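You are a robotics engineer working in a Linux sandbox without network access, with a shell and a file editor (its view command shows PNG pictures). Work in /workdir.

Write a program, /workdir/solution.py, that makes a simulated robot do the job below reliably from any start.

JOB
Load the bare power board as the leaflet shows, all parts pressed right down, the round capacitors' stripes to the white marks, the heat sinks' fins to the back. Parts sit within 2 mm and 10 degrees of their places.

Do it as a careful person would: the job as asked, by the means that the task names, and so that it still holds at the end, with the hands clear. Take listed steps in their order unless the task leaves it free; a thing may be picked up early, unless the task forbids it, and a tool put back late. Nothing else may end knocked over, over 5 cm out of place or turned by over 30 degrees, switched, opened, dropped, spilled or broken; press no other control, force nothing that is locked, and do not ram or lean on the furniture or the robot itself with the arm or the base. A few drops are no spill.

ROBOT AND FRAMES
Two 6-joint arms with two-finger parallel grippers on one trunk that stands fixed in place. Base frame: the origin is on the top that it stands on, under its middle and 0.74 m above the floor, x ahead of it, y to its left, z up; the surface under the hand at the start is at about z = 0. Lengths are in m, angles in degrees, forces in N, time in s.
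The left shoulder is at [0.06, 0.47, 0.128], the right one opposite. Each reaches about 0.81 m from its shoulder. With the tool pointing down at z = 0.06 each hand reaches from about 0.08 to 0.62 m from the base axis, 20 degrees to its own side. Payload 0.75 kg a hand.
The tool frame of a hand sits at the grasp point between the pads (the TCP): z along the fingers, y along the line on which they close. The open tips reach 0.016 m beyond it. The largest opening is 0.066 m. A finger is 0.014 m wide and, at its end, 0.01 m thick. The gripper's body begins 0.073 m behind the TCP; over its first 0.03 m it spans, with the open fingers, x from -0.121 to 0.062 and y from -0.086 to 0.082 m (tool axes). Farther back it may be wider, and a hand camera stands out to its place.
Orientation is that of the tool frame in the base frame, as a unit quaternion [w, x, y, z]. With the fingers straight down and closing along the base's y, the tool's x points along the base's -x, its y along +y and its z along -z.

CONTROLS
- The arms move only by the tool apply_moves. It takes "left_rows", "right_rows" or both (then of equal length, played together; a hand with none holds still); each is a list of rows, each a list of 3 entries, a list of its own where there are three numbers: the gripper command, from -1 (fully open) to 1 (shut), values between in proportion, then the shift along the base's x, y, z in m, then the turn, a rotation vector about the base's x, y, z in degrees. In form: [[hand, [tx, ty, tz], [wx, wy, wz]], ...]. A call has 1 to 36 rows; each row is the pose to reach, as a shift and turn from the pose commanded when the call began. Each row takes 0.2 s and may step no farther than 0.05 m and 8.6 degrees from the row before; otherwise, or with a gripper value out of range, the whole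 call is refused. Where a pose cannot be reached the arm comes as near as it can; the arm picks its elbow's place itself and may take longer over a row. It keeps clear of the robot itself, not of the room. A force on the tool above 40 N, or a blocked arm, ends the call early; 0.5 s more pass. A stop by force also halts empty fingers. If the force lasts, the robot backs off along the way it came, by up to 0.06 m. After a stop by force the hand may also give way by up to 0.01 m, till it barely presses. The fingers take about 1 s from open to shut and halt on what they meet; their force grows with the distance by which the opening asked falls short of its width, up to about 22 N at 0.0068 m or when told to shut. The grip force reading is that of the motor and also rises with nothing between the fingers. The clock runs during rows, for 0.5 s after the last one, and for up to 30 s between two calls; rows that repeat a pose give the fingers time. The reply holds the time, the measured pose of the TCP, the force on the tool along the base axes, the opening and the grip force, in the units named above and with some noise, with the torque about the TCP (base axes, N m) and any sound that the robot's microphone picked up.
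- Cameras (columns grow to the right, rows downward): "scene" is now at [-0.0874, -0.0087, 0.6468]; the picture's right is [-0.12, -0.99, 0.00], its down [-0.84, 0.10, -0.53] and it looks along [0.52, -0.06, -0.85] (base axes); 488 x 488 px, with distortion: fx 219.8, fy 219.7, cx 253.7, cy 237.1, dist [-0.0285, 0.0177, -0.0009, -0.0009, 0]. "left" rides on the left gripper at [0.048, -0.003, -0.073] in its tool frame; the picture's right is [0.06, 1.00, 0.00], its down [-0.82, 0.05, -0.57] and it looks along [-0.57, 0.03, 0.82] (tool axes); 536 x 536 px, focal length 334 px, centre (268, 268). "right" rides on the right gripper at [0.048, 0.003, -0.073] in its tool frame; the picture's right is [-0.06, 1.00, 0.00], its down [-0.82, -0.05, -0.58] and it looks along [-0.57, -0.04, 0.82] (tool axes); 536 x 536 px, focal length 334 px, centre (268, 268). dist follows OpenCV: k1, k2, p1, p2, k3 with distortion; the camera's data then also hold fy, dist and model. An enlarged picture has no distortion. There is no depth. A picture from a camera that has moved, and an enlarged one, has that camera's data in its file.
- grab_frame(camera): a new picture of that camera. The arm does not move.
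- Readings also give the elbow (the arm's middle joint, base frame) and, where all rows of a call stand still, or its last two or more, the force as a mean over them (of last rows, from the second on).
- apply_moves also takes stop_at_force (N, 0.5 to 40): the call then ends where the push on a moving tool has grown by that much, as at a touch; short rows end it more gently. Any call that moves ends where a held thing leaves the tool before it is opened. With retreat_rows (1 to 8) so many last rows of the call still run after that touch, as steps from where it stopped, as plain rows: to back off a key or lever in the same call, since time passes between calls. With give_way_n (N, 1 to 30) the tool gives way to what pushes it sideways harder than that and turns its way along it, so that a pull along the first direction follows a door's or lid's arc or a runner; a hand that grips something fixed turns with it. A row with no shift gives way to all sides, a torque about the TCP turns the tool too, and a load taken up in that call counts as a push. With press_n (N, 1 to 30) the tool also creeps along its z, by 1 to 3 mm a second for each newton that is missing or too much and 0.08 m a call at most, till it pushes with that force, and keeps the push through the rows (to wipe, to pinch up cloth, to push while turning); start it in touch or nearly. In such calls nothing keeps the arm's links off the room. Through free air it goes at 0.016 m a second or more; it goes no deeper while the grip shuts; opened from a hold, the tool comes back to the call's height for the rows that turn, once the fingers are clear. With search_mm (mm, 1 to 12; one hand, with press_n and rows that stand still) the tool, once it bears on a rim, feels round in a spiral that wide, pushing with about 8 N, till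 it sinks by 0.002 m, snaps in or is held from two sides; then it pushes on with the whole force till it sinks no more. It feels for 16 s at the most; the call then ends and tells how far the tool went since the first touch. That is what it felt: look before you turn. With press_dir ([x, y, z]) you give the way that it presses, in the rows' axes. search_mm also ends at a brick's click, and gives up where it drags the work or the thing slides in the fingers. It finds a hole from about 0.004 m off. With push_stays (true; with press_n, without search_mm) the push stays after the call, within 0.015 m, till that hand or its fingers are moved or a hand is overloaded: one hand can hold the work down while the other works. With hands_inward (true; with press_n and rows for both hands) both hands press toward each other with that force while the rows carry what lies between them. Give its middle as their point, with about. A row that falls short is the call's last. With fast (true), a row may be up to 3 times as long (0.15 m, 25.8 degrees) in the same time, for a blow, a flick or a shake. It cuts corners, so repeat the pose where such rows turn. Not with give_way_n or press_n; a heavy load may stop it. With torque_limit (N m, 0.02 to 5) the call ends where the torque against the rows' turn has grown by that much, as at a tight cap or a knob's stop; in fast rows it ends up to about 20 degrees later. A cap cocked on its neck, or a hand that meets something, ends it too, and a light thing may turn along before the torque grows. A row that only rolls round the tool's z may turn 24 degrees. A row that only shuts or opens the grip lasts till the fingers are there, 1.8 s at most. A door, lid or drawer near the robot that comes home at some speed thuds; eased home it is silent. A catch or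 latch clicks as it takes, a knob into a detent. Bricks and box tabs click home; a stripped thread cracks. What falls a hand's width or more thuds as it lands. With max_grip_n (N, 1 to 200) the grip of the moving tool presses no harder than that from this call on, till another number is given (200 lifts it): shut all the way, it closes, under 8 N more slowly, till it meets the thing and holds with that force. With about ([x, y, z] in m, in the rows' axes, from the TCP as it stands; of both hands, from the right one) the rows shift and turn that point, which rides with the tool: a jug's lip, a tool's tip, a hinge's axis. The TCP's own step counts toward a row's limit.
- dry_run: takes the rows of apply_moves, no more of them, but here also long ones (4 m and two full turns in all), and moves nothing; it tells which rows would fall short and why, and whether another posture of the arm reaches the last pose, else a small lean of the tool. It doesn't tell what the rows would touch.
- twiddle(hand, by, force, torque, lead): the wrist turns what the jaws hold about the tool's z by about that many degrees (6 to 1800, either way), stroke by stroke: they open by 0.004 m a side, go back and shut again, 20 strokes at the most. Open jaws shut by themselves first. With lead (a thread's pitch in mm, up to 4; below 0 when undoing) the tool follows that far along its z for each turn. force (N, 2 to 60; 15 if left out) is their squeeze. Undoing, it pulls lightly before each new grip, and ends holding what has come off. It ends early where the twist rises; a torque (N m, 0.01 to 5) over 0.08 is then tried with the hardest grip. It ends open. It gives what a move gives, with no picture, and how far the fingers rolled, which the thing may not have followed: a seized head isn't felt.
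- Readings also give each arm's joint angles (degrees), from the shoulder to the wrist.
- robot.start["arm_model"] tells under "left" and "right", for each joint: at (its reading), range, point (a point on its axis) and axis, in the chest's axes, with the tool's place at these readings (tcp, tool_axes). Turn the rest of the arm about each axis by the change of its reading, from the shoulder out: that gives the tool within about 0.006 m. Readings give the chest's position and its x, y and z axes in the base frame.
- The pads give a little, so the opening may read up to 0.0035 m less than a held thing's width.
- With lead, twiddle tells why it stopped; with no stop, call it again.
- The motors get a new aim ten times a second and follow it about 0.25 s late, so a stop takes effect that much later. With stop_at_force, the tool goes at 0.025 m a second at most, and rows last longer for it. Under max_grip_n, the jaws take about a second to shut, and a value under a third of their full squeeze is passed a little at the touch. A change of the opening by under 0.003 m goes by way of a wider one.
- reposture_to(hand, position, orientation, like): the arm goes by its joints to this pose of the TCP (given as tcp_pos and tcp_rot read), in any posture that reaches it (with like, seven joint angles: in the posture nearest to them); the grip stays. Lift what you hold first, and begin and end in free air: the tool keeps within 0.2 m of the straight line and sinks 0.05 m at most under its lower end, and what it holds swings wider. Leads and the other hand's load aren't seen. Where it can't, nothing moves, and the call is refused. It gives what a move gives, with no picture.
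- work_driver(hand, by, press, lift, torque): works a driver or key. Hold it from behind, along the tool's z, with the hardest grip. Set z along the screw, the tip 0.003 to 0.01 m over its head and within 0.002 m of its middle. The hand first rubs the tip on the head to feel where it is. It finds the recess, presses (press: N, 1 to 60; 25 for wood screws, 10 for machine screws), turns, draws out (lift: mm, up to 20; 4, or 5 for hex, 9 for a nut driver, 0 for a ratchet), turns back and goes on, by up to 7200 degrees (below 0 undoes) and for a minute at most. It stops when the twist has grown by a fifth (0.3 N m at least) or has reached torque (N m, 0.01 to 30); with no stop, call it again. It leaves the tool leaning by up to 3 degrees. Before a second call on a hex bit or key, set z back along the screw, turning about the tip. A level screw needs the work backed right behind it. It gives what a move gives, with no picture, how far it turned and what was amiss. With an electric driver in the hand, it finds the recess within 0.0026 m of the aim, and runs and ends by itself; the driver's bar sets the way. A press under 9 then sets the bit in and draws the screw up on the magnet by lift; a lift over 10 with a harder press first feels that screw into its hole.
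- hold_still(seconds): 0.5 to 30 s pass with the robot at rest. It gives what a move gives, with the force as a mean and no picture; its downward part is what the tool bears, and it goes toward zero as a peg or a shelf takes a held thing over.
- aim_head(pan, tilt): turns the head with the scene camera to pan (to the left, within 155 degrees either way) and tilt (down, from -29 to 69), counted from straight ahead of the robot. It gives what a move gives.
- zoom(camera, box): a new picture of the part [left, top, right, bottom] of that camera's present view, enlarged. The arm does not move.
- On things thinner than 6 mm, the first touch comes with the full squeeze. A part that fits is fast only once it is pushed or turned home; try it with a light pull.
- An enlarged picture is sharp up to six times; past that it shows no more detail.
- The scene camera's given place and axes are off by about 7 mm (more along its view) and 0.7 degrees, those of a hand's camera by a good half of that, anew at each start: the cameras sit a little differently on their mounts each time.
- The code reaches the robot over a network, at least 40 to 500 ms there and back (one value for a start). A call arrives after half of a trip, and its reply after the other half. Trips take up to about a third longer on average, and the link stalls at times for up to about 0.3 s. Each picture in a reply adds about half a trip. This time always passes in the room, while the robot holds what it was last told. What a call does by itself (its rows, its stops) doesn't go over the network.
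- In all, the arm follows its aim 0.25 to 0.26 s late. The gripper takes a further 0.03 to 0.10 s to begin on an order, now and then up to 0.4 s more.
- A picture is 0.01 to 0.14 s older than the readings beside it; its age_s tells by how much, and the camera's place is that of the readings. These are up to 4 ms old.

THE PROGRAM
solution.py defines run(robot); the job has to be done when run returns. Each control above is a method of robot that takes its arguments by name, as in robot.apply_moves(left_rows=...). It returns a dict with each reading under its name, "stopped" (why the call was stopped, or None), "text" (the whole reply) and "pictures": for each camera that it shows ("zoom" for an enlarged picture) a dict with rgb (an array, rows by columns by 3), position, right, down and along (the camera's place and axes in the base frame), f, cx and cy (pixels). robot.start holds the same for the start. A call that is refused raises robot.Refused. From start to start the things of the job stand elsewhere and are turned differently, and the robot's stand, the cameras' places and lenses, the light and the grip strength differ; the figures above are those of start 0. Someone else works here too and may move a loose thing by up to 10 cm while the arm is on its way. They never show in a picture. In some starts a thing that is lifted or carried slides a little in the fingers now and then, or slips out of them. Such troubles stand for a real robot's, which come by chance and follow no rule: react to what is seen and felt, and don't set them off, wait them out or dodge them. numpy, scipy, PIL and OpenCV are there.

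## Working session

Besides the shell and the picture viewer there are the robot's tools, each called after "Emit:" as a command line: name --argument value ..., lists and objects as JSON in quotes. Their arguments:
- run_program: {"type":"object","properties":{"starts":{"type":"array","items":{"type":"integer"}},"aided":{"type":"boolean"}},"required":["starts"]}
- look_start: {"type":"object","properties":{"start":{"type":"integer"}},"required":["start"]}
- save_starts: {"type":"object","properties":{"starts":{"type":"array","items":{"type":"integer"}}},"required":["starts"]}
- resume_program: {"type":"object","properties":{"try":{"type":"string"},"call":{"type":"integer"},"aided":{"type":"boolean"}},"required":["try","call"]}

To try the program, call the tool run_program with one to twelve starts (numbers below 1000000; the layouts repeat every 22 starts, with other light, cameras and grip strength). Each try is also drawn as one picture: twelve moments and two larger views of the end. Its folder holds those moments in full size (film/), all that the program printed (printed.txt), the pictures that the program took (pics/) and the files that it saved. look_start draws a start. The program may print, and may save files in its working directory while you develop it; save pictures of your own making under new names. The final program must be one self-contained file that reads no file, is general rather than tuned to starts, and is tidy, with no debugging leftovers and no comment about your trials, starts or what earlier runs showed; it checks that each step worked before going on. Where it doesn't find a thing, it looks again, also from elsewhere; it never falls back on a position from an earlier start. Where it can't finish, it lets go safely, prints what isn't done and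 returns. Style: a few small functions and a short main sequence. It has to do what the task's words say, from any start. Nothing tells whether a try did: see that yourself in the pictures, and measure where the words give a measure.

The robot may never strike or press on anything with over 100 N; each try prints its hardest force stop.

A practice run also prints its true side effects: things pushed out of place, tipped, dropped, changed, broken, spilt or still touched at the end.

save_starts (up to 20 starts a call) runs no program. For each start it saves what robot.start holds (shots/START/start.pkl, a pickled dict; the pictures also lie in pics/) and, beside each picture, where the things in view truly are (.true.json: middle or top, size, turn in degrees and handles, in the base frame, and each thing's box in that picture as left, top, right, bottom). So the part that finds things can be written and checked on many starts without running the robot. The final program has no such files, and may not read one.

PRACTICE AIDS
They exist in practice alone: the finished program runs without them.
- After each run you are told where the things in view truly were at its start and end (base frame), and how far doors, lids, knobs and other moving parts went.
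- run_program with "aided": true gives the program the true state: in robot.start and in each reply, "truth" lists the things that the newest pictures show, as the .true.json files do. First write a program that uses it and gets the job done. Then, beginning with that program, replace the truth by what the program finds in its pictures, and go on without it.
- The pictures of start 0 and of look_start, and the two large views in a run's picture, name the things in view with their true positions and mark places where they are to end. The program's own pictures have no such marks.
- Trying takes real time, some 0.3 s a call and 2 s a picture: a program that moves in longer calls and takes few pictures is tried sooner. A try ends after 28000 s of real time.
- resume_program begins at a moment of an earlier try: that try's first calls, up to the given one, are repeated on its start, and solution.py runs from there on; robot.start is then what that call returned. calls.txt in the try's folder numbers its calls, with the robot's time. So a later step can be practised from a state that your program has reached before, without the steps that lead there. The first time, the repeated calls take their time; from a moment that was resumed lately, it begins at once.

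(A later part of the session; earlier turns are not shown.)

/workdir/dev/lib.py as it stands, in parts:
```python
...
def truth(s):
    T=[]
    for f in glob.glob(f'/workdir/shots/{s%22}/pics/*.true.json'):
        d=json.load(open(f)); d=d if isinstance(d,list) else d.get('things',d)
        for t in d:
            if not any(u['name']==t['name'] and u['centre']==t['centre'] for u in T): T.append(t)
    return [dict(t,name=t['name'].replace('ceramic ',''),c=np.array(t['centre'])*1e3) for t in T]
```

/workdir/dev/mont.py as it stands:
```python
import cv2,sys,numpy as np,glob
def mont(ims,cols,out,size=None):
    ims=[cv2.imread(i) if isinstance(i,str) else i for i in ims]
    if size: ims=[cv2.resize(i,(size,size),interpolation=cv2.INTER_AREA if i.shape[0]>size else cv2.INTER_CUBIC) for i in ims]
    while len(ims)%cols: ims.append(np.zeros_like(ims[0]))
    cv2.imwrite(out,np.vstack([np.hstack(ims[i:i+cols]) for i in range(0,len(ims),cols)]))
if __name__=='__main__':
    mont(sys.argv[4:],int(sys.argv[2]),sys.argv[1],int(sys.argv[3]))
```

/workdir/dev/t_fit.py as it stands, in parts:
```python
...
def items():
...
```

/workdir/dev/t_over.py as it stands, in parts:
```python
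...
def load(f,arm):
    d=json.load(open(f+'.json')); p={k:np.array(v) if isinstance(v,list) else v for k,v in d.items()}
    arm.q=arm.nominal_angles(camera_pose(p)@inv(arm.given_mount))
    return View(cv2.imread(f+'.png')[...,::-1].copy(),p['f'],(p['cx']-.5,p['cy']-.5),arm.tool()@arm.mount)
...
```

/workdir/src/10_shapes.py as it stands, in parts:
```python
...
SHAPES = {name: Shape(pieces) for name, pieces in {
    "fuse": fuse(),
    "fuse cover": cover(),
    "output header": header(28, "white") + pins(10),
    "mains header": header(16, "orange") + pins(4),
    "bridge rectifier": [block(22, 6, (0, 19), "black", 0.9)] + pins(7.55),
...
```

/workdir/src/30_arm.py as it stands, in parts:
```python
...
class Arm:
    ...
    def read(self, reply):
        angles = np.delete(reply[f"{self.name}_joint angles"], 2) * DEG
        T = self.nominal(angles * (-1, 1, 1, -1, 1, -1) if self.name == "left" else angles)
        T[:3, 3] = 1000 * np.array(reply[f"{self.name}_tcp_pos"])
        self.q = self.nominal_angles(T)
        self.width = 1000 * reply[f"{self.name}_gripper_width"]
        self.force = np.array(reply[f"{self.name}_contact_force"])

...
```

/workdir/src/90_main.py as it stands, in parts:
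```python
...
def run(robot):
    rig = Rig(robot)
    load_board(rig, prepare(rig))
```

```bash
cd /workdir/runs; grep " spot " 014_start0/printed.txt | sed 's/ moved.*//' | awk '{printf "%s | ", $0; if (NR%2==0) print ""}' | cut -c1-150 | head -70
```

```text
42 89 spot reservoir capacitor 21 0.69 at (201.4 80.6 19.7) | 43 89 spot fuse 4 0.49 at (215.2 -57.6 12.6) | 
44 89 spot fuse 3 0.49 at (213.1 -33.8 12.6) | 49 123 spot ring choke 54 0.64 at (127.6 -309.7 12.2) | 
50 123 spot mains capacitor 77 0.84 at (214.3 -299.3 17.5) | 51 123 spot relay 64 0.84 at (161.8 -342.4 9.1) | 
59 158 spot mains capacitor 83 0.81 at (498.7 -304.6 11.1) | 60 158 spot output capacitor 58 0.81 at (345.0 -298.8 23.8) | 
61 158 spot fuse 32 0.76 at (390.7 -306.6 13.3) | 62 158 spot output header 14 0.50 at (382.4 -227.1 14.5) | 
65 179 spot standby transformer 68 0.69 at (526.6 -372.7 16.2) | 66 179 spot output capacitor 12 0.51 at (428.8 -220.1 16.7) | 
69 196 spot output capacitor 13 0.34 at (415.9 -213.5 12.3) | 72 204 spot output capacitor 18 0.42 at (438.0 41.2 11.2) | 
75 213 spot reservoir capacitor 37 0.81 at (160.7 262.5 10.8) | 76 213 spot line choke 86 0.78 at (494.8 402.3 9.0) | 
77 213 spot output capacitor 63 0.78 at (346.1 218.5 20.5) | 78 213 spot heat sink 24 0.46 at (192.5 308.3 11.1) | 
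79 213 spot heat sink 48 0.49 at (523.6 249.4 11.4) | 82 244 spot output capacitor 15 0.36 at (425.1 -196.9 14.4) | 
85 255 spot output header 21 0.56 at (396.0 54.4 3.9) | 88 266 spot fuse 8 0.52 at (-82.4 204.8 12.4) | 
92 277 spot bridge rectifier 14 0.59 at (-123.7 -177.3 14.4) | 93 277 spot mains header 15 0.52 at (-91.4 -187.1 19.6) | 
94 277 spot mains header 8 0.48 at (-120.2 -84.6 16.3) | 95 277 spot ring choke 22 0.46 at (-114.1 -225.7 20.4) | 
96 277 spot ring choke 12 0.56 at (-109.5 -147.5 6.4) | 97 277 spot heat sink 28 0.44 at (-106.4 -47.0 23.1) | 
98 277 spot ring choke 9 0.35 at (-164.9 -98.7 19.6) | 101 350 spot output capacitor 46 0.69 at (314.4 -554.9 13.9) | 
102 350 spot output header 12 0.42 at (424.6 -543.8 10.0) | 103 350 spot output header 16 0.51 at (278.4 -229.0 14.7) | 
108 374 spot bridge rectifier 12 0.52 at (-53.6 400.6 16.6) | 114 390 spot ring choke 25 0.57 at (-77.8 -272.4 12.7) | 
115 390 spot heat sink 181 0.70 at (176.0 -422.4 9.8) | 120 419 spot bridge rectifier 4 0.50 at (-149.8 131.7 21.9) | 
123 431 spot heat sink 37 0.52 at (-180.5 -159.7 11.9) | 127 445 spot mains header 12 0.49 at (-99.0 184.4 15.4) | 
128 445 spot output header 10 0.46 at (262.1 57.6 10.7) | 133 467 spot bridge rectifier 1 0.40 at (456.3 -508.4 12.1) | 
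143 492 spot ring choke 16 0.43 at (-246.0 154.9 15.0) | 144 492 spot mains header 13 0.51 at (-207.7 196.9 18.0) | 
145 492 spot heat sink 57 0.63 at (-187.1 232.1 25.7) | 146 492 spot ring choke 22 0.46 at (-202.8 159.0 19.5) | 
147 492 spot ring choke 7 0.44 at (-201.0 132.6 21.4) | 152 542 spot output header 6 0.42 at (-166.4 -431.2 7.1) | 
159 557 spot main transformer 88 0.64 at (273.6 379.1 22.2) | 161 557 spot mains capacitor 13 0.34 at (203.4 484.3 16.2) | 
162 557 spot mains capacitor 7 0.25 at (196.0 465.2 18.9) | 165 589 spot mains capacitor 13 0.37 at (299.1 527.2 12.6) | 
171 589 spot output capacitor 4 0.29 at (473.3 468.5 22.0) | 173 589 spot fuse 0 0.43 at (460.6 458.4 17.1) | 
176 589 spot bridge rectifier 41 0.74 at (319.8 348.7 9.1) | 177 589 spot fuse 2 0.50 at (480.8 536.7 -0.5) | 
181 589 spot fuse 0 0.48 at (213.8 508.5 0.5) | 182 589 spot output capacitor 7 0.33 at (404.1 460.7 17.1) | 
185 589 spot output header 16 0.52 at (161.8 409.3 16.3) | 186 589 spot fuse 1 0.50 at (431.4 516.7 8.3) | 
193 709 spot output header 7 0.40 at (195.1 335.5 10.6) | 194 709 spot mains header 67 0.81 at (240.0 353.5 10.9) | 
206 738 spot fuse 3 0.52 at (534.6 469.4 9.9) | 212 766 spot bridge rectifier 14 0.56 at (249.4 -509.3 9.3) | 
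215 776 spot heat sink 20 0.47 at (-142.4 401.2 15.8) | 221 793 spot fuse 1 0.42 at (478.3 459.6 6.1) | 
222 793 spot output capacitor 2 0.29 at (630.6 567.0 12.3) | 230 840 spot output header 6 0.40 at (371.7 -872.4 4.9) | 
233 848 spot fuse 1 0.51 at (172.3 574.7 10.4) | 235 848 spot fuse 2 0.43 at (300.4 558.7 10.6) | 
236 848 spot mains capacitor 12 0.29 at (228.4 610.6 8.9) | 237 848 spot mains capacitor 11 0.33 at (279.5 516.0 21.7) | 
238 848 spot mains capacitor 18 0.34 at (199.0 609.4 1.4) | 241 890 spot fuse 2 0.42 at (407.4 -556.9 18.5) | 
244 899 spot ring choke 27 0.56 at (-107.4 263.5 11.5) | 245 899 spot ring choke 24 0.51 at (-138.8 236.6 19.2) | 
246 899 spot output header 10 0.46 at (-74.6 409.5 9.8) | 247 899 spot bridge rectifier 14 0.62 at (-122.8 412.6 19.9) | 
250 943 spot heat sink 4 0.39 at (216.2 -538.5 13.0) | 251 943 spot output header 14 0.56 at (-173.1 -544.1 16.7) | 
254 966 spot bridge rectifier 8 0.61 at (-134.4 382.7 24.1) | 255 966 spot ring choke 26 0.50 at (-148.8 360.5 2.0) | 
256 966 spot heat sink 1 0.44 at (-91.8 391.5 12.1) | 259 1002 spot mains capacitor 22 0.42 at (225.8 515.8 17.7) | 
261 1002 spot fuse 2 0.42 at (186.8 336.0 10.4) | 263 1002 spot heat sink 6 0.38 at (206.4 361.0 15.5) | 
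268 1043 spot output header 13 0.48 at (-157.3 -529.3 -0.6) | 271 1057 spot bridge rectifier 8 0.49 at (-216.1 491.1 15.9) | 
272 1057 spot mains header 17 0.54 at (-156.4 422.4 11.3) | 273 1057 spot bridge rectifier 12 0.59 at (-192.2 341.6 22.3) | 
274 1057 spot ring choke 15 0.41 at (-200.6 317.8 1.3) | 275 1057 spot bridge rectifier 16 0.74 at (-218.5 340.3 5.0) | 
276 1057 spot ring choke 22 0.48 at (-178.6 321.6 17.6) | 277 1057 spot heat sink 18 0.45 at (-219.8 451.7 22.9) | 
281 1126 spot mains capacitor 11 0.31 at (287.7 522.6 15.5) | 282 1126 spot mains capacitor 10 0.29 at (145.8 611.6 17.9) | 
291 1159 spot bridge rectifier 17 0.61 at (-95.2 623.9 11.7) | 292 1159 spot mains header 4 0.46 at (-90.8 689.7 2.2) | 
293 1159 spot fuse 2 0.39 at (-130.8 662.2 4.7) | 294 1159 spot fuse 1 0.42 at (186.4 596.3 11.6) | 
298 1190 spot output header 8 0.43 at (-76.7 581.1 14.4) | 299 1190 spot mains header 18 0.53 at (-97.8 597.1 15.6) | 
303 1220 spot bridge rectifier 2 0.57 at (491.3 599.9 7.1) | 309 1245 spot fuse 0 0.40 at (183.9 590.8 12.2) | 
310 1245 spot output header 17 0.49 at (-98.7 630.4 5.9) | 311 1245 spot bridge rectifier 16 0.60 at (-78.6 681.5 12.2) | 
312 1245 spot fuse 5 0.43 at (-114.4 717.0 5.5) | 313 1245 spot mains header 12 0.49 at (-77.4 738.5 24.5) | 
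314 1245 spot output header 4 0.44 at (-86.5 748.6 17.9) | 315 1245 spot fuse 10 0.56 at (-132.0 521.6 23.8) | 
317 1245 spot output header 23 0.50 at (-136.4 599.9 19.4) | 318 1245 spot output header 8 0.50 at (-84.6 571.7 6.8) | 
321 1322 spot bridge rectifier 17 0.75 at (-150.3 522.6 6.3) | 322 1322 spot bridge rectifier 21 0.63 at (-112.1 791.5 12.0) | 
325 1346 spot bridge rectifier 14 0.73 at (-147.1 524.1 19.3) | 326 1346 spot output header 19 0.51 at (-121.3 634.1 7.1) | 
327 1346 spot mains header 11 0.46 at (-115.0 745.0 15.6) | 328 1346 spot fuse 1 0.39 at (-136.3 721.4 6.3) | 
329 1346 spot output header 20 0.51 at (-114.0 597.0 13.3) | 330 1346 spot bridge rectifier 19 0.60 at (-131.8 789.9 11.9) | 
331 1346 spot fuse 5 0.49 at (-185.4 728.1 22.8) | 332 1346 spot ring choke 4 0.47 at (-118.0 568.6 23.2) | 
333 1346 spot fuse 0 0.36 at (-186.2 691.4 19.7) | 338 1434 spot output header 10 0.47 at (-95.0 578.1 21.9) | 
```

```bash
cd /workdir/runs; for s in 0 3 6 12; do echo start $s; (cd 014_start$s; ls; python3 - <<'E'
import os,re,glob
L=[l.split() for l in open('printed.txt') if 'checkpoint' in l]
t0=os.path.getmtime(sorted(glob.glob('dbg/*.jpg'))[0])
import time
print('first dbg',time.strftime('%H:%M:%S',time.gmtime(t0)))
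print(' | '.join('%s sim%s cpu%s wall%d'%(l[0],l[1],l[-1],os.path.getmtime('ck/%s.pkl'%l[0])-t0) for l in L[:12]))
E
); done; head -50 014_start0/calls.txt | cut -c1-150 | tail -15; ls 014_start0/pics | wc -l; du -sh 014_start0; df -h /workdir | tail -1
```

```text
start 0
calls.txt
ck
dbg
film
film.png
pics
printed.txt
solution.py
first dbg 12:34:44
338 sim1434 cpu1103 wall3781 | 381 sim1524 cpu1108 wall3973 | 410 sim1575 cpu1109 wall4094 | 444 sim1630 cpu1110 wall4203 | 478 sim1686 cpu1111 wall4357 | 489 sim1705 cpu1112 wall4392 | 501 sim1720 cpu1113 wall4419 | 512 sim1735 cpu1114 wall4446 | 524 sim1750 cpu1114 wall4473 | 551 sim1804 cpu1118 wall4568 | 564 sim1825 cpu1119 wall4602 | 575 sim1839 cpu1119 wall4626
start 3
calls.txt
ck
dbg
film
film.png
pics
printed.txt
solution.py
first dbg 12:32:46
275 sim1119 cpu838 wall1678 | 321 sim1187 cpu842 wall1763 | 364 sim1258 cpu848 wall1974 | 413 sim1331 cpu852 wall2150 | 478 sim1440 cpu859 wall2455 | 505 sim1486 cpu862 wall2564 | 540 sim1565 cpu894 wall2766 | 590 sim1643 cpu896 wall2989 | 623 sim1696 cpu897 wall3124 | 653 sim1746 cpu898 wall3249 | 689 sim1803 cpu898 wall3400
start 6
calls.txt
ck
dbg
film
film.png
pics
printed.txt
solution.py
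first dbg 12:34:07
286 sim1169 cpu962 wall3184 | 328 sim1234 cpu969 wall3336 | 358 sim1272 cpu977 wall3424 | 390 sim1315 cpu983 wall3516 | 435 sim1378 cpu994 wall3655
start 12
calls.txt
ck
dbg
film
film.png
pics
printed.txt
solution.py
first dbg 12:32:37
110 sim319 cpu216 wall422 | 111 sim331 cpu218 wall431 | 112 sim333 cpu218 wall433 | 113 sim335 cpu218 wall434 | 114 sim336 cpu219 wall436 | 115 sim342 cpu223 wall445 | 116 sim343 cpu223 wall447 | 117 sim345 cpu223 wall449 | 118 sim346 cpu224 wall451 | 119 sim350 cpu225 wall455 | 120 sim352 cpu225 wall457 | 121 sim354 cpu226 wall459
36 82.0 s apply_moves
37 82.4 s grab_frame
38 85.5 s apply_moves
39 85.8 s grab_frame
40 88.9 s apply_moves
41 89.2 s grab_frame
42 89.8 s zoom
43 108.9 s zoom
44 113.2 s zoom
45 119.8 s apply_moves
46 120.2 s grab_frame
47 123.2 s apply_moves
48 123.6 s grab_frame
49 124.1 s zoom
50 133.9 s zoom
608
127M	014_start0
/dev/vda        252G  3.2G   78G   4% /
```

```bash
cd /workdir/runs; for s in 3 6 12; do echo start $s; grep " spot " 014_start$s/printed.txt | sed 's/ moved.*//; s/ spot//; s/\.[0-9] / /g; s/capacitor/cap/' | grep -v "at (-" | awk '{printf "%s | ", $0; if (NR%3==0) print ""}' | cut -c1-200 ; echo; done
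```

```text
start 3
43 89 line choke 111 0.79 at (138 146 8.2) | 44 89 bridge rectifier 27 0.64 at (129 107 10.2) | 45 89 mains header 66 0.85 at (166 33 5.7) | 
46 89 fuse 3 0.44 at (213 -9 11.7) | 47 89 fuse 3 0.45 at (214 14 12.1) | 50 132 reservoir cap 79 0.82 at (275 120 22.7) | 
51 132 heat sink 48 0.53 at (507 232 17.3) | 55 159 relay 20 0.70 at (375 -199 12.7) | 56 159 mains cap 42 0.76 at (444 -257 18.3) | 
57 159 fuse 6 0.54 at (489 95 13.5) | 62 197 standby transformer 80 0.71 at (206 -262 21.4) | 63 197 output cap 54 0.78 at (265 -190 15.0) | 
64 197 mains cap 63 0.71 at (160 -225 12.4) | 67 213 output header 23 0.55 at (429 -175 16.1) | 70 222 bridge rectifier 7 0.55 at (401 102 9.8) | 
76 241 fuse cover 36 0.77 at (301 219 12.5) | 78 241 output cap 56 0.82 at (351 261 22.1) | 83 268 output header 12 0.48 at (434 106 15.0) | 
84 268 output cap 32 0.51 at (434 73 17.3) | 93 297 ring choke 52 0.61 at (449 -495 6.4) | 94 297 output cap 36 0.70 at (344 -423 13.4) | 
95 297 output header 58 0.72 at (350 -484 12.5) | 118 408 main transformer 115 0.69 at (460 437 21.3) | 119 408 fuse 0 0.37 at (488 496 7.9) | 
120 408 reservoir cap 45 0.62 at (311 431 12.6) | 121 408 mains cap 4 0.37 at (312 576 13.6) | 123 408 mains cap 5 0.33 at (261 555 19.9) | 
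125 408 output cap 5 0.31 at (411 501 19.2) | 127 408 reservoir cap 15 0.32 at (468 335 4.5) | 132 500 heat sink 41 0.47 at (187 -476 10.7) | 
141 530 fuse 1 0.45 at (202 380 11.7) | 143 530 mains cap 3 0.33 at (178 476 7.1) | 144 530 mains cap 2 0.34 at (213 528 16.5) | 
146 530 reservoir cap 25 0.36 at (244 373 6.3) | 158 605 heat sink 77 0.60 at (192 -476 16.7) | 161 614 reservoir cap 7 0.33 at (268 -447 8.3) | 
191 792 output header 5 0.40 at (252 416 12.8) | 195 812 reservoir cap 28 0.40 at (238 -444 10.6) | 196 812 heat sink 3 0.37 at (249 -488 16.3) | 
200 825 mains cap 5 0.27 at (279 611 1.7) | 201 825 mains cap 8 0.35 at (237 663 11.4) | 213 898 mains cap 3 0.29 at (137 564 1.8) | 
219 922 fuse 1 0.52 at (407 533 11.0) | 233 922 fuse 2 0.49 at (629 641 11.4) | 240 988 bridge rectifier 4 0.63 at (225 605 13.1) | 
243 988 mains cap 3 0.34 at (169 666 16.7) | 244 988 mains cap 5 0.33 at (265 631 5.3) | 508 1492 fuse 17 0.56 at (212 361 4.9) | 
511 1504 mains cap 1 0.38 at (300 577 9.3) | 512 1504 mains cap 39 0.70 at (379 317 14.5) | 

start 6
41 81 fuse cover 83 0.78 at (150 -103 11.8) | 42 81 ring choke 51 0.61 at (179 -367 10.6) | 43 81 output cap 75 0.83 at (223 -352 14.5) | 
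44 81 fuse 7 0.60 at (111 -237 12.3) | 45 81 fuse 2 0.42 at (217 -134 12.5) | 46 81 fuse 6 0.58 at (212 -160 13.4) | 
49 122 mains cap 66 0.79 at (449 -343 14.1) | 50 122 bridge rectifier 55 0.83 at (499 -105 7.5) | 51 122 standby transformer 90 0.74 at (483 -288 21.7) | 
52 122 relay 61 0.83 at (474 -169 13.7) | 53 122 heat sink 8 0.44 at (349 -364 11.3) | 58 152 heat sink 47 0.56 at (444 109 22.3) | 
61 164 mains cap 65 0.73 at (198 -451 11.8) | 62 164 heat sink 100 0.62 at (187 -590 15.2) | 63 164 output cap 39 0.71 at (341 -578 22.4) | 
64 164 output header 47 0.75 at (297 -625 13.4) | 67 187 main transformer 121 0.71 at (147 103 16.7) | 68 187 reservoir cap 50 0.78 at (145 172 8.7) | 
69 187 reservoir cap 101 0.86 at (149 18 10.2) | 70 187 output cap 52 0.78 at (350 111 20.4) | 80 224 heat sink 2 0.36 at (723 30 10.5) | 
86 235 output header 27 0.51 at (250 -223 12.2) | 91 255 bridge rectifier 13 0.56 at (270 -620 12.4) | 96 266 heat sink 22 0.46 at (198 205 17.7) | 
101 277 bridge rectifier 1 0.45 at (184 90 11.4) | 106 288 output header 5 0.39 at (198 234 7.9) | 108 288 mains cap 11 0.32 at (156 321 11.8) | 
128 394 bridge rectifier 11 0.58 at (240 -8 11.2) | 136 414 line choke 80 0.76 at (549 252 14.0) | 138 414 mains header 56 0.77 at (403 285 6.3) | 
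161 499 mains cap 5 0.38 at (223 443 3.1) | 162 499 mains cap 10 0.39 at (267 474 22.2) | 164 499 mains cap 12 0.36 at (234 508 7.7) | 
165 499 output cap 4 0.33 at (434 351 23.1) | 166 499 fuse 2 0.49 at (486 224 0.6) | 175 554 bridge rectifier 18 0.57 at (345 -613 12.4) | 
180 562 fuse 1 0.49 at (544 366 5.2) | 182 562 bridge rectifier 15 0.71 at (528 422 19.1) | 186 562 fuse 4 0.58 at (540 364 12.5) | 
201 643 mains cap 4 0.34 at (250 401 9.9) | 203 643 mains cap 4 0.34 at (251 402 6.9) | 209 711 mains cap 20 0.55 at (296 469 17.1) | 
223 788 mains cap 8 0.42 at (217 421 15.2) | 225 788 mains cap 2 0.26 at (127 369 11.8) | 229 827 mains cap 1 0.33 at (176 416 15.8) | 
240 915 mains cap 9 0.41 at (213 417 9.7) | 241 915 fuse 2 0.42 at (200 512 10.8) | 242 915 mains cap 1 0.29 at (138 331 10.4) | 
254 974 fuse 1 0.52 at (540 387 12.5) | 255 974 mains cap 4 0.33 at (302 421 8.8) | 259 974 bridge rectifier 1 0.42 at (569 616 11.4) | 
273 1118 mains cap 8 0.31 at (162 323 13.6) | 274 1118 bridge rectifier 18 0.60 at (215 717 19.2) | 275 1118 output header 47 0.65 at (304 716 22.8) | 
278 1141 mains cap 0 0.24 at (299 425 17.6) | 281 1152 mains cap 2 0.37 at (202 454 10.2) | 282 1152 bridge rectifier 20 0.65 at (187 727 18.0) | 
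285 1169 bridge rectifier 2 0.43 at (723 -793 11.2) | 286 1169 bridge rectifier 25 0.68 at (703 -986 8.0) | 

start 12
42 81 output cap 52 0.77 at (298 -56 22.9) | 43 81 output header 56 0.74 at (444 85 12.6) | 44 81 bridge rectifier 55 0.84 at (430 161 6.4) | 
47 103 mains header 47 0.70 at (89 211 7.1) | 48 103 fuse 13 0.58 at (51 194 12.0) | 49 103 fuse 5 0.48 at (168 216 12.1) | 
50 103 fuse 2 0.45 at (165 192 12.5) | 53 128 output header 8 0.42 at (213 304 8.9) | 56 137 heat sink 50 0.47 at (467 442 14.8) | 
59 143 standby transformer 66 0.67 at (115 -23 11.5) | 60 143 output cap 52 0.79 at (221 -270 10.3) | 61 143 mains cap 57 0.83 at (198 -51 11.4) | 
62 143 output header 57 0.70 at (126 -103 17.3) | 65 176 relay 56 0.77 at (452 -42 14.8) | 68 179 ring choke 62 0.67 at (435 -307 11.6) | 
69 179 mains cap 79 0.77 at (482 -112 1.8) | 70 179 output header 29 0.55 at (212 29 8.4) | 79 206 main transformer 139 0.71 at (484 584 21.7) | 
80 206 line choke 93 0.74 at (379 442 22.3) | 81 206 output cap 21 0.36 at (385 294 13.5) | 82 206 bridge rectifier 15 0.62 at (400 343 8.1) | 
85 234 reservoir cap 102 0.83 at (201 380 30.8) | 86 234 fuse cover 56 0.64 at (250 517 20.8) | 87 234 output cap 75 0.84 at (297 467 23.7) | 
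88 234 heat sink 24 0.46 at (141 565 7.3) | 89 234 mains cap 6 0.31 at (108 653 21.4) | 92 262 heat sink 200 0.71 at (127 -103 8.9) | 
95 268 bridge rectifier 23 0.65 at (213 69 11.1) | 103 290 output header 21 0.50 at (227 305 12.4) | 106 302 heat sink 4 0.40 at (227 341 11.4) | 
110 319 reservoir cap 38 0.71 at (202 585 25.9) | 
```

```bash
cd /workdir; cat dev/lib.py; python3 - <<'E'
import json,glob,numpy as np
P=[]
for s in range(20):
    seen={}
    for f in glob.glob(f'shots/{s}/**/*.true.json',recursive=True):
        d=json.load(open(f)); d=d if isinstance(d,list) else d.get('things',d)
        for t in d:
            m=t.get('middle') or t.get('top'); seen[(t['name'],tuple(np.round(m,2)))]=m
    b=[m for (n,_),m in seen.items() if n=='bare power board']
    mat=[m for (n,_),m in seen.items() if 'mat' in n]
    pts=np.array([m for (n,_),m in seen.items() if any(k in n for k in('capac','choke','transf','header','relay','rect','sink','fuse'))])*1000
    print(s,np.round(np.array(b[0])*1000) if b else None,len(pts),'x',pts[:,0].min().round(),pts[:,0].max().round(),'y',pts[:,1].min().round(),pts[:,1].max().round(), 'r',np.hypot(pts[:,0],pts[:,1]).min().round())
E
```

```text
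import glob,os
os.environ.setdefault('OPENBLAS_NUM_THREADS','1')
for _f in sorted(glob.glob('/workdir/src/*.py')):
    exec(compile(open(_f).read(),_f,'exec'),globals())
import pickle,time,sys,json
np.set_printoptions(precision=2,suppress=True,linewidth=170)
from mont import mont
def draw(view,items,text=''):
    im=view.rgb[...,::-1].copy()
    for shape,T in items:
        p,t,w=shown_edges(shape,T,view)
        for q,ww in zip(view.project(apply(T,p)),w):
            cv2.circle(im,(int(q[0]*16),int(q[1]*16)),16,(0,255,0) if ww>0.45 else (255,0,255),-1,cv2.LINE_AA,4)
    cv2.putText(im,text,(5,22),0,0.7,(0,0,255),2)
    return im
def rawview(p):
    return View(p['rgb'],p['f'],(p['cx']-.5,p['cy']-.5),pose(cv2.Rodrigues(cv2.Rodrigues(np.stack([p['right'],p['down'],p['along']],1))[0])[0],p['position']*1e3))
def unpack(t): return View(t[0],t[1],t[2],t[3],[Solid(*s) for s in t[4]])
def truth(s):
    T=[]
    for f in glob.glob(f'/workdir/shots/{s%22}/pics/*.true.json'):
        d=json.load(open(f)); d=d if isinstance(d,list) else d.get('things',d)
        for t in d:
            if not any(u['name']==t['name'] and u['centre']==t['centre'] for u in T): T.append(t)
    return [dict(t,name=t['name'].replace('ceramic ',''),c=np.array(t['centre'])*1e3) for t in T]Traceback (most recent call last):
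  File "<stdin>", line 8, in <module>
    return _wrapfunc(a, 'round', decimals=decimals, out=out)
    return _wrapit(obj, method, *args, **kwds)
    result = getattr(arr, method)(*args, **kwds)
TypeError: unsupported operand type(s) for *: 'NoneType' and 'float'
```

```bash
cd /workdir/dev; python3 - <<'E'
from lib import *
A=[]
for s in range(20):
    T=truth(s)
    b=[t['c'] for t in T if t['name']=='bare power board']
    pts=np.array([t['c'] for t in T if t['name'] in SHAPES])
    print(s,b[0].round() if b else None,len(pts),'x',pts[:,0].min().round(),pts[:,0].max().round(),'y',pts[:,1].min().round(),pts[:,1].max().round(), 'r',np.hypot(pts[:,0],pts[:,1]).min().round(), [ (t['name'],t['c'].round()[:2].tolist()) for t in T if t['name']=='fuse'])
    A+=[(s,*(p-b[0]*(1,1,0))) for p in pts]
A=np.array(A)
im=np.full((800,1300,3),255,np.uint8)
for s,x,y,z in A: cv2.circle(im,(int(650-y),int(400-x)),4,(0,0,255) if s in (5,7,9,18) else (0,0,0),-1)
cv2.rectangle(im,(200,240),(1100,560),(0,150,0)); cv2.rectangle(im,(650-146,300),(650+146,500),(255,0,0))
for y in (-300,300): cv2.rectangle(im,(650-y-120,275),(650-y+120,525),(255,0,255))
cv2.imwrite('/tmp/d.png',im)
E
python3 - <<'E'
import glob,json
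for f in sorted(glob.glob('/workdir/runs/014_start3/pics/*'))[:8]: print(f)
print(open(sorted(glob.glob('/workdir/runs/014_start3/pics/*.json'))[20]).read()[:600])
E
```

```text
0 [350. -85.  26.] 15 x 130.0 530.0 y -559.0 400.0 r 338.0 []
1 [350.  15.  26.] 15 x 136.0 541.0 y -467.0 492.0 r 156.0 []
2 [350.  15.  26.] 15 x 153.0 547.0 y -460.0 480.0 r 266.0 []
3 [350. -35.  26.] 15 x 130.0 499.0 y -492.0 443.0 r 170.0 []
4 [350. 115.  26.] 15 x 126.0 517.0 y -359.0 598.0 r 157.0 []
5 [358.  22.  26.] 15 x 157.0 539.0 y -470.0 435.0 r 171.0 [('fuse', [259.0, -196.0])]
6 [ 350. -185.   26.] 15 x 152.0 547.0 y -621.0 290.0 r 154.0 []
7 [335. 124.  26.] 15 x 116.0 547.0 y -392.0 578.0 r 188.0 []
8 [350.  15.  26.] 15 x 153.0 538.0 y -460.0 509.0 r 282.0 []
9 [403.  23.  26.] 15 x 148.0 537.0 y -462.0 446.0 r 194.0 []
10 [350.  15.  26.] 15 x 145.0 549.0 y -462.0 506.0 r 176.0 []
11 [350. 115.  26.] 15 x 136.0 554.0 y -352.0 568.0 r 181.0 []
12 [300. 165.  26.] 15 x 93.0 488.0 y -308.0 584.0 r 118.0 []
13 [300.  65.  26.] 15 x 108.0 473.0 y -407.0 543.0 r 164.0 [('fuse', [433.0, 165.0])]
14 [350. 115.  26.] 15 x 176.0 536.0 y -374.0 555.0 r 225.0 []
15 [350.  65.  26.] 15 x 142.0 526.0 y -320.0 500.0 r 185.0 []
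16 [350.  15.  26.] 15 x 141.0 541.0 y -486.0 475.0 r 245.0 []
17 [350.  15.  26.] 15 x 172.0 549.0 y -442.0 484.0 r 272.0 []
18 [341. 105.  26.] 15 x 155.0 542.0 y -405.0 588.0 r 222.0 []
19 [350.  15.  26.] 15 x 131.0 540.0 y -402.0 496.0 r 269.0 [('fuse', [484.0, -44.0])]
/workdir/runs/014_start3/pics/000_left.json
/workdir/runs/014_start3/pics/000_left.png
/workdir/runs/014_start3/pics/000_right.json
/workdir/runs/014_start3/pics/000_right.png
/workdir/runs/014_start3/pics/000_scene.json
/workdir/runs/014_start3/pics/000_scene.png
/workdir/runs/014_start3/pics/003_left.json
/workdir/runs/014_start3/pics/003_left.png
{"position": [0.3599, -0.1775, 0.2535], "right": [-0.7278, -0.2536, -0.6373], "down": [-0.4881, 0.8442, 0.2215], "along": [0.4818, 0.4721, -0.7382], "f": 333.5, "cx": 268.0, "cy": 268.0, "age_s": 0.103}
```

View /tmp/d.png

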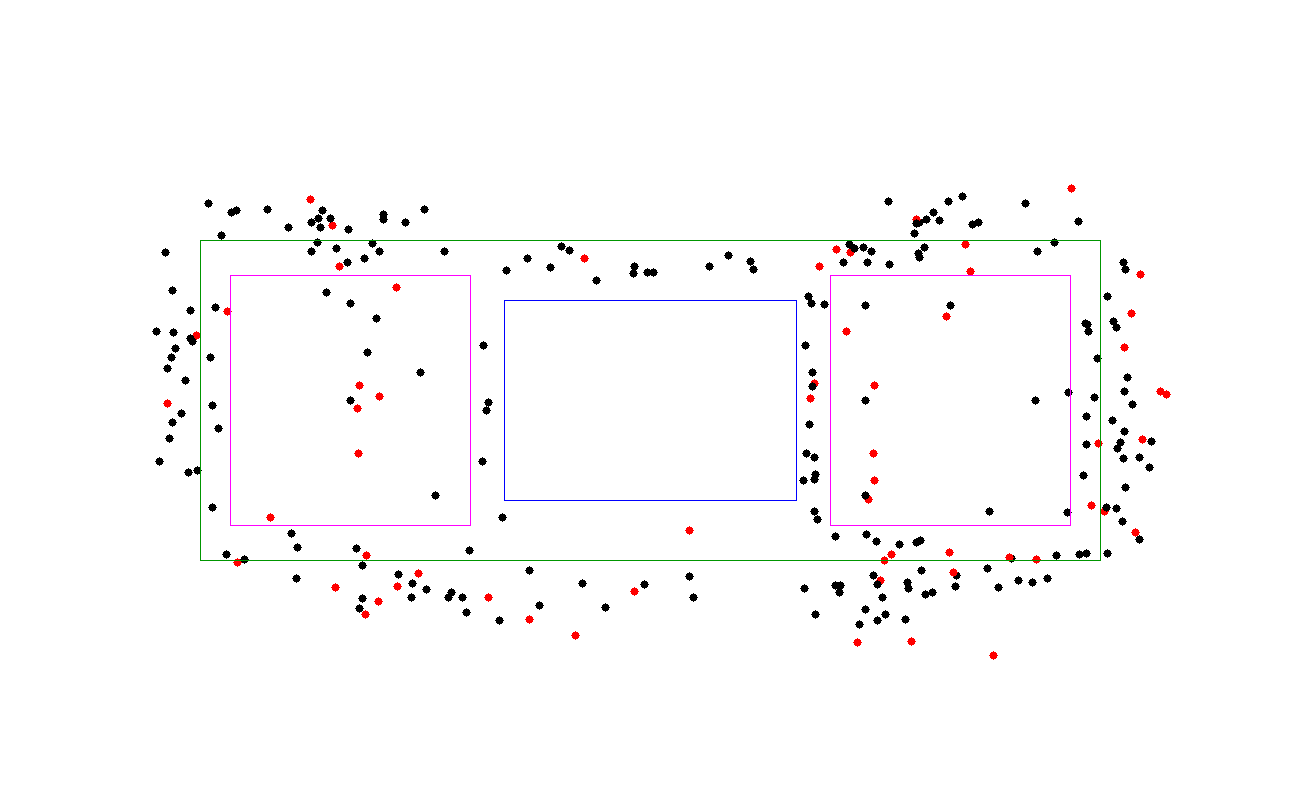

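```bash
cd /workdir/runs; python3 - <<'E'
import re,subprocess,glob
out=[]
for s,calls in {3:[46,57,44,55,132,51,84,67,508],6:[44,46,86,96,166,58],0:[42,102,79,78,85],12:[48,62,70,56,95]}.items():
    k=0
    for l in open(f'014_start{s}/printed.txt'):
        w=l.split()
        if len(w)>3 and w[2] in('spot','again','inspect','examine'):
            k+=2 if w[2]=='examine' else 1
            if w[2]=='spot' and int(w[0]) in calls: out.append(f'014_start{s}/dbg/{k:04d}_spot.jpg')
print(len(out))
subprocess.run(['python3','../dev/mont.py','/tmp/m.png','7','280',*out])
E
```

```text
25
```

View /tmp/m.png

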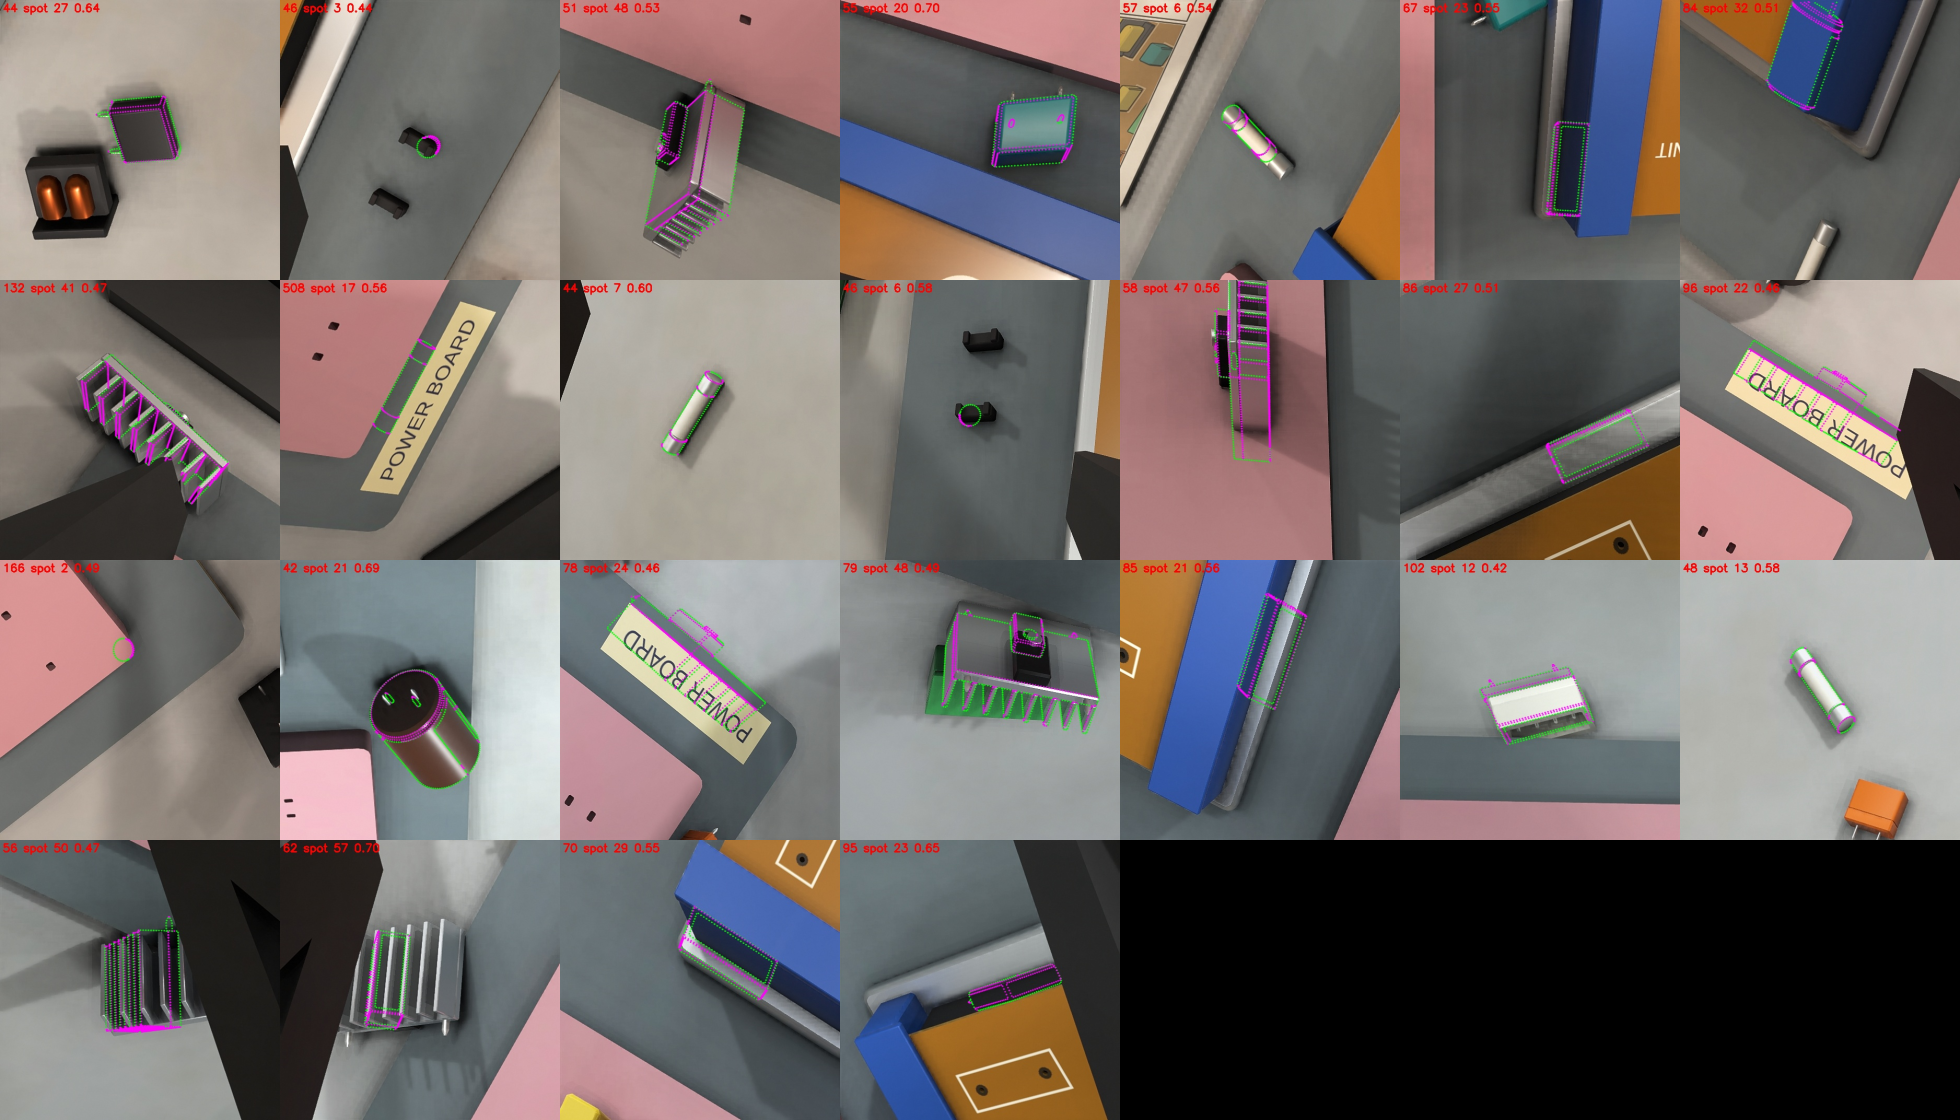

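```bash
cd /workdir/runs; grep -v " spot " 014_start3/printed.txt | sed -n '4,112p' | sed 's/ moved / m/; s/capacitor/cap/; s/-0\.0/0/g; s/\b0\.0/0/g' | cut -c1-150
```

```text
275 1119 checkpoint ==== filled 0 loose 32 cpu 838
279 1129 examine bridge rectifier 67 0.69 at (128.2 112.2 2.5) m(0.5 0.8 2.3) (0.5 4.1 -0.5)
279 1129 pick bridge rectifier 10.52 left (0 1.0 0) (-1.0 0 0) (0 -1.0 0) (0 2.5 5.5)
281 1132 again bridge rectifier 48 0.86 at (128.5 112.7 2.1) m(0.3 0.5 -0.4) (0 0 -0.4)
288 1141 pinch bridge rectifier 21.10 22.00 (0.8 0.1 0.8)(-0.2 0 0.1)
290 1143 inspect bridge rectifier 24 0.80 at (8.6 0 16.2) m(0.4 0 0.4) (0.5 3.1 -0.5)
290 1143 pass 6.58 (0 -1.0 0) (-0.5 0 -0.9) (-1.8 0 14.4) (-36.1 17.5 95.7 -36.6 92.5 -31.2) (84.6 34.0 60.3 -34.0 56.5 -20.4)
294 1156 inspect bridge rectifier 39 0.84 at (8.6 0.1 16.0) m(0 0.1 -0.2) (-0.2 -2.3 -0.1)
295 1156 again bridge rectifier 29 0.83 at (258.4 162.1 131.6) m(0.9 0.7 0.7) (0 -0.2 -0.1)
302 1165 pinch bridge rectifier 5.40 6.00 (-0.6 1.2 -2.1)(-0.3 0.4 0.2)
305 1168 inspect bridge rectifier 20 0.67 at (8.4 -0.6 13.7) m(1.5 -0.6 0.1) (1.1 7.5 -1.0)
307 1173 print 85.83 0.96 (0.7 0.6 -0.6)(0 -0.1 0)
308 1173 inspect bridge rectifier 28 0.84 at (7.4 -0.8 16.4) m(-1.0 -0.2 2.6) (-0.9 -5.7 0.9)
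314 1181 above (-0.7 1.7 8.3)(0.2 0.4 0.1)
315 1182 down (0 0.9 0.1)(0 -0.2 0.1) (2.6 4.1 4.3)
316 1182 inspect bridge rectifier 23 0.82 at (7.3 -0.8 16.6) m(-0.2 0 0.3) (-0.2 0.2 0.2)
317 1183 home (-0.1 0.8 -1.3)(0.5 -0.2 0.7) (14.6 18.6 8.5) 5.50
318 1183 inspect bridge rectifier 24 0.85 at (6.6 -0.9 18.1) m(-0.6 -0.1 1.5) (0.7 -4.4 -0.5)
321 1187 again bridge rectifier 27 0.76 at (413.4 59.8 45.5) m(0.1 -0.3 0.1) (0.1 0.8 -0.6)
321 1187 seated (-1.7 -0.3 -1.5)(0.7 4.3 0.2)
321 1187 checkpoint ==== filled 1 loose 31 cpu 842
325 1196 examine relay 64 0.74 at (374.8 -198.3 14.4) m(0 0.1 -0.2) (-76.9 162.6 2.0)
325 1196 pick relay 8.87 right (0 -1.0 0) (-1.0 0 0) (0 0.9 0.5) (0 -1.4 3.1)
327 1202 again relay 70 0.85 at (374.6 -197.8 14.9) m(-0.2 0.4 0.5) (0.2 0.2 0.1)
333 1210 pinch relay 18.80 20.00 (1.2 0.3 -0.8)(-0.1 0.1 0.1)
335 1212 inspect relay 37 0.83 at (0.9 -0.7 16.3) m(0.2 -0.7 0.7) (-0.5 2.5 -0.3)
335 1212 pass 4.38 (0 1.0 0) (0.3 0 -1.0) (-0.1 0 9.0) (71.6 41.7 56.5 -29.0 40.1 48.6) (-12.3 27.3 96.0 -64.5 98.1 39.9)
338 1219 inspect relay 44 0.79 at (0.7 -0.7 17.0) m(-0.2 0 0.7) (0 -2.2 0.1)
339 1219 again relay 47 0.82 at (338.8 161.9 129.4) m(-2.4 -0.4 1.0) (-0.5 0.6 0)
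346 1228 pinch relay 15.20 16.00 (1.5 2.4 3.3)(-0.5 0.2 -0.8)
349 1232 inspect relay 40 0.85 at (3.5 0.3 19.1) m(-1.4 0.3 2.8) (-1.9 1.6 0.1)
352 1241 print 370.52 0.97 (-0.8 -0.7 -0.2)(0 0 0)
353 1241 inspect relay 50 0.87 at (3.5 0.3 19.2) m(0 0 0.1) (-0.5 0.1 -0.3)
356 1246 above (-0.2 -0.3 6.9)(-0.2 -0.1 0)
357 1247 down (-2.1 -0.1 3.5)(0 0.4 -0.1) (4.1 -5.7 12.0)
358 1252 felt (1.4 -0.3 -0.1)(-0.4 0.4 0.2) (-3.4 6.1 0.8)
359 1252 inspect relay 46 0.87 at (3.7 0.3 19.0) m(0.1 0 -0.3) (0.5 0.5 -0.1)
360 1254 home (1.1 -0.4 -0.8)(0.3 0 -0.2) (8.4 -16.1 10.1) 15.00
361 1254 inspect relay 43 0.87 at (3.6 0.3 19.2) m(-0.1 0 0.2) (0.2 -2.6 0.3)
364 1258 again relay 50 0.78 at (318.6 -41.4 45.7) m(0 0.7 0.9) (0.3 0.1 -0.1)
364 1258 seated (-0.2 -0.1 -0.3)(0 -2.4 -0.6)
364 1258 checkpoint ==== filled 2 loose 30 cpu 848
368 1266 examine mains cap 98 0.75 at (442.0 -254.1 24.8) m(-1.2 -0.7 1.4) (-0.8 -2.0 -179.5)
368 1266 pick mains cap 0.95 right (0 0 1.0) (0 1.0 0) (0 0 -1.0) (0 0 9.0)
370 1273 again mains cap 51 0.84 at (442.3 -254.2 24.4) m(0.3 -0.1 -0.3) (0.2 0.2 -0.1)
375 1280 pinch mains cap 10.00 11.00 (-0.2 -0.4 -1.5)(0.1 0 0.1)
377 1282 inspect mains cap 46 0.84 at (2.7 -0.7 10.6) m(-0.5 -0.7 0.1) (-0.8 -0.4 -0.2)
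379 1285 print 255.42 0.96 (0.4 0.4 -0.1)(0 0 0)
380 1285 inspect mains cap 46 0.86 at (3.0 -0.8 10.3) m(0.3 -0.1 -0.4) (0.7 0.4 0.2)
386 1293 above (0.9 0 6.4)(0 -0.1 0.1)
387 1294 down (-0.5 0.7 3.7)(0 0 0) (5.1 8.7 9.3)
388 1299 felt (-0.5 0.9 3.7)(-0.2 0 0.4) (-4.2 -5.4 7.4)
389 1300 pushed (-0.3 0.8 3.7)(-0.3 0 0.5) (-2.2 -1.8 8.5)
390 1300 inspect mains cap 49 0.89 at (3.1 -0.8 10.2) m(0.1 0 -0.1) (0 0.1 0.1)
396 1307 above (-0.2 0.8 6.0)(0 0.1 0.2)
397 1308 down (-0.6 1.0 4.0)(0 0.2 -0.3) (3.4 4.8 11.7)
399 1317 felt (-1.0 2.4 3.9)(-0.1 -0.2 0.1) (-6.2 -11.0 5.9)
400 1318 pushed (-0.7 2.2 3.9)(-0.3 -0.2 0.2) (4.1 5.1 10.5)
401 1318 inspect mains cap 48 0.89 at (3.1 -0.8 10.1) m(0 0 0) (0 0 0)
407 1325 above (0 -0.9 5.4)(-0.2 -0.1 0.1)
408 1326 down (-0.3 -0.9 -0.8)(0 0 -0.1) (-1.3 -1.2 2.4)
409 1326 inspect mains cap 45 0.88 at (3.1 -0.8 10.2) m(0 0 0) (0.1 0 -0.1)
410 1328 home (-0.1 -1.0 -1.3)(-0.1 0 0) (0.3 -0.3 18.4) 10.00
411 1328 inspect mains cap 44 0.87 at (3.1 -0.8 10.1) m(0 0 0) (0.1 0.3 0)
a move was stopped (stopped in row 1 (right hand): the force on the tool passed its limit at 40 N (the readings are from after the stop); the commande
413 1331 checkpoint ==== filled 2 loose 29 cpu 852
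417 1339 examine mains cap 129 0.73 at (159.8 -222.4 6.1) m(0.3 0 1.1) (-2.7 -0.9 0.4)
417 1339 pick mains cap 4.51 right (0 -1.0 0) (1.0 0 0) (0 1.0 0) (0 -1.0 9.5)
419 1344 again mains cap 72 0.81 at (159.9 -222.5 5.5) m(0.1 -0.1 -0.6) (0.3 -0.5 -0.1)
426 1353 pinch mains cap 25.30 26.00 (-1.7 0 -2.5)(0.2 -0.4 0.2)
428 1355 inspect mains cap 60 0.83 at (0.9 -0.6 12.6) m(-0.7 -0.6 1.6) (0 -1.7 0.2)
428 1355 pass 3.50 (0 1.0 0) (0 0 -1.0) (0 0 9.0) (25.6 3.2 117.6 60.1 54.7 59.7) (-66.7 29.7 70.5 5.8 32.9 -82.0)
431 1362 inspect mains cap 75 0.90 at (1.2 -0.7 12.0) m(0.3 -0.1 -0.5) (0.3 1.1 0.1)
432 1362 again mains cap 52 0.87 at (337.8 -168.6 122.6) m(0.1 -0.4 0.2) (0 -0.2 -0.1)
439 1372 pinch mains cap 9.90 11.00 (1.4 2.4 -0.6)(-0.6 0.1 -0.6)
442 1375 inspect mains cap 49 0.84 at (3.6 0.1 13.0) m(-1.3 0.1 1.5) (0.4 0.1 -0.4)
444 1380 print 244.34 0.91 (-0.6 -0.7 -0.2)(0 0 0)
445 1380 inspect mains cap 54 0.89 at (3.8 0.2 12.9) m(0.2 0 -0.1) (-0.2 0.6 0.1)
451 1389 above (5.8 1.5 17.4)(0.8 -1.3 -0.1)
452 1390 down (6.9 1.6 16.1)(0.8 -1.6 -0.3) (0.2 -5.1 20.7)
453 1395 felt (6.5 0.1 16.5)(0.2 -0.5 -0.3) (-4.8 6.6 1.3)
454 1396 pushed (6.7 0.2 16.5)(0.1 -0.3 -0.3) (-3.2 5.4 4.5)
455 1396 inspect mains cap 55 0.90 at (4.0 0.2 9.6) m(0.2 0 -3.3) (-0.1 14.3 -0.2)
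461 1405 above (6.4 3.2 20.9)(1.0 -1.7 -0.2)
462 1406 down (7.1 2.5 18.2)(1.2 -1.8 -0.3) (1.9 -4.7 15.5)
464 1415 felt (5.7 -0.6 17.4)(0.1 0 -0.4) (-5.3 5.8 2.1)
465 1416 pushed (5.7 -0.6 17.4)(0.1 0 -0.4) (-2.0 2.3 4.1)
466 1416 inspect mains cap 49 0.87 at (2.7 0.2 7.0) m(-1.3 0 -2.6) (-0.8 12.2 1.4)
472 1425 above (7.2 4.5 20.8)(0.9 -1.9 0.5)
473 1426 down (7.5 4.2 20.6)(1.2 -2.0 -0.1) (2.5 -4.6 22.9)
475 1437 felt (2.4 -0.6 22.5)(-0.1 -0.2 -0.6) (5.7 -10.1 1.8)
476 1438 pushed (2.1 -2.0 22.2)(-0.1 0.2 -1.1) (-3.6 2.1 3.1)
477 1438 inspect mains cap 36 0.83 at (2.1 0.1 5.8) m(-0.6 -0.1 -1.2) (0.8 6.3 -1.1)
the mains cap did not go in
478 1440 checkpoint ==== filled 2 loose 28 cpu 859
478 1440 pass 9.71 (-1.0 0 0) (0 0.7 0.7) (0 0.9 4.8) (-10.9 6.0 127.4 -59.4 85.8 23.8) (81.8 38.4 64.7 -51.0 28.8 101.0)
482 1453 inspect mains cap 48 0.85 at (2.2 0.1 5.6) m(0.1 0 -0.2) (-0.1 -0.2 0.2)
483 1453 again mains cap 33 0.82 at (269.8 246.4 131.6) m(0.6 0 -1.0) (0 -0.3 0.3)
490 1463 pinch mains cap 24.80 26.00 (1.9 -0.3 6.8)(-0.3 0.5 -0.5)
493 1466 inspect mains cap -24 0.10 at (1.7 -0.1 22.2) m(0.2 -0.1 0.2) (-0.6 -1.3 0.3)
493 1466 pass 4.64 (0 -1.0 0) (0 0 -1.0) (0 0 14.5) (82.1 50.4 51.0 -61.7 33.2 74.3) (-4.5 13.6 113.0 -50.2 102.3 -131.1)
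496 1474 inspect mains cap -6 0.34 at (-2.4 0.1 21.3) m(-4.0 0.2 -1.0) (0.9 -12.4 0.4)
497 1474 again mains cap -52 0.13 at (264.3 246.9 130.0) m(-0.4 0.7 0.4) (0.1 0 0)
502 1481 pinch mains cap 00 11.00 (-1.2 -1.3 0)(0.8 0.4 0.2)
the fingers missed the mains cap
505 1486 checkpoint ==== filled 2 loose 28 cpu 862
516 1529 examine mains cap 84 0.76 at (388.7 318.3 27.7) m(0.3 0 1.1) (-150.3 -98.8 1.5)
516 1529 pick mains cap 6.62 left (-1.0 0 0) (0 -1.0 0) (1.0 0 0.3) (-7.9 0 7.4)
518 1533 again mains cap 48 0.85 at (389.0 318.0 27.7) m(0.3 -0.3 0) (-0.1 0 -0.3)
```

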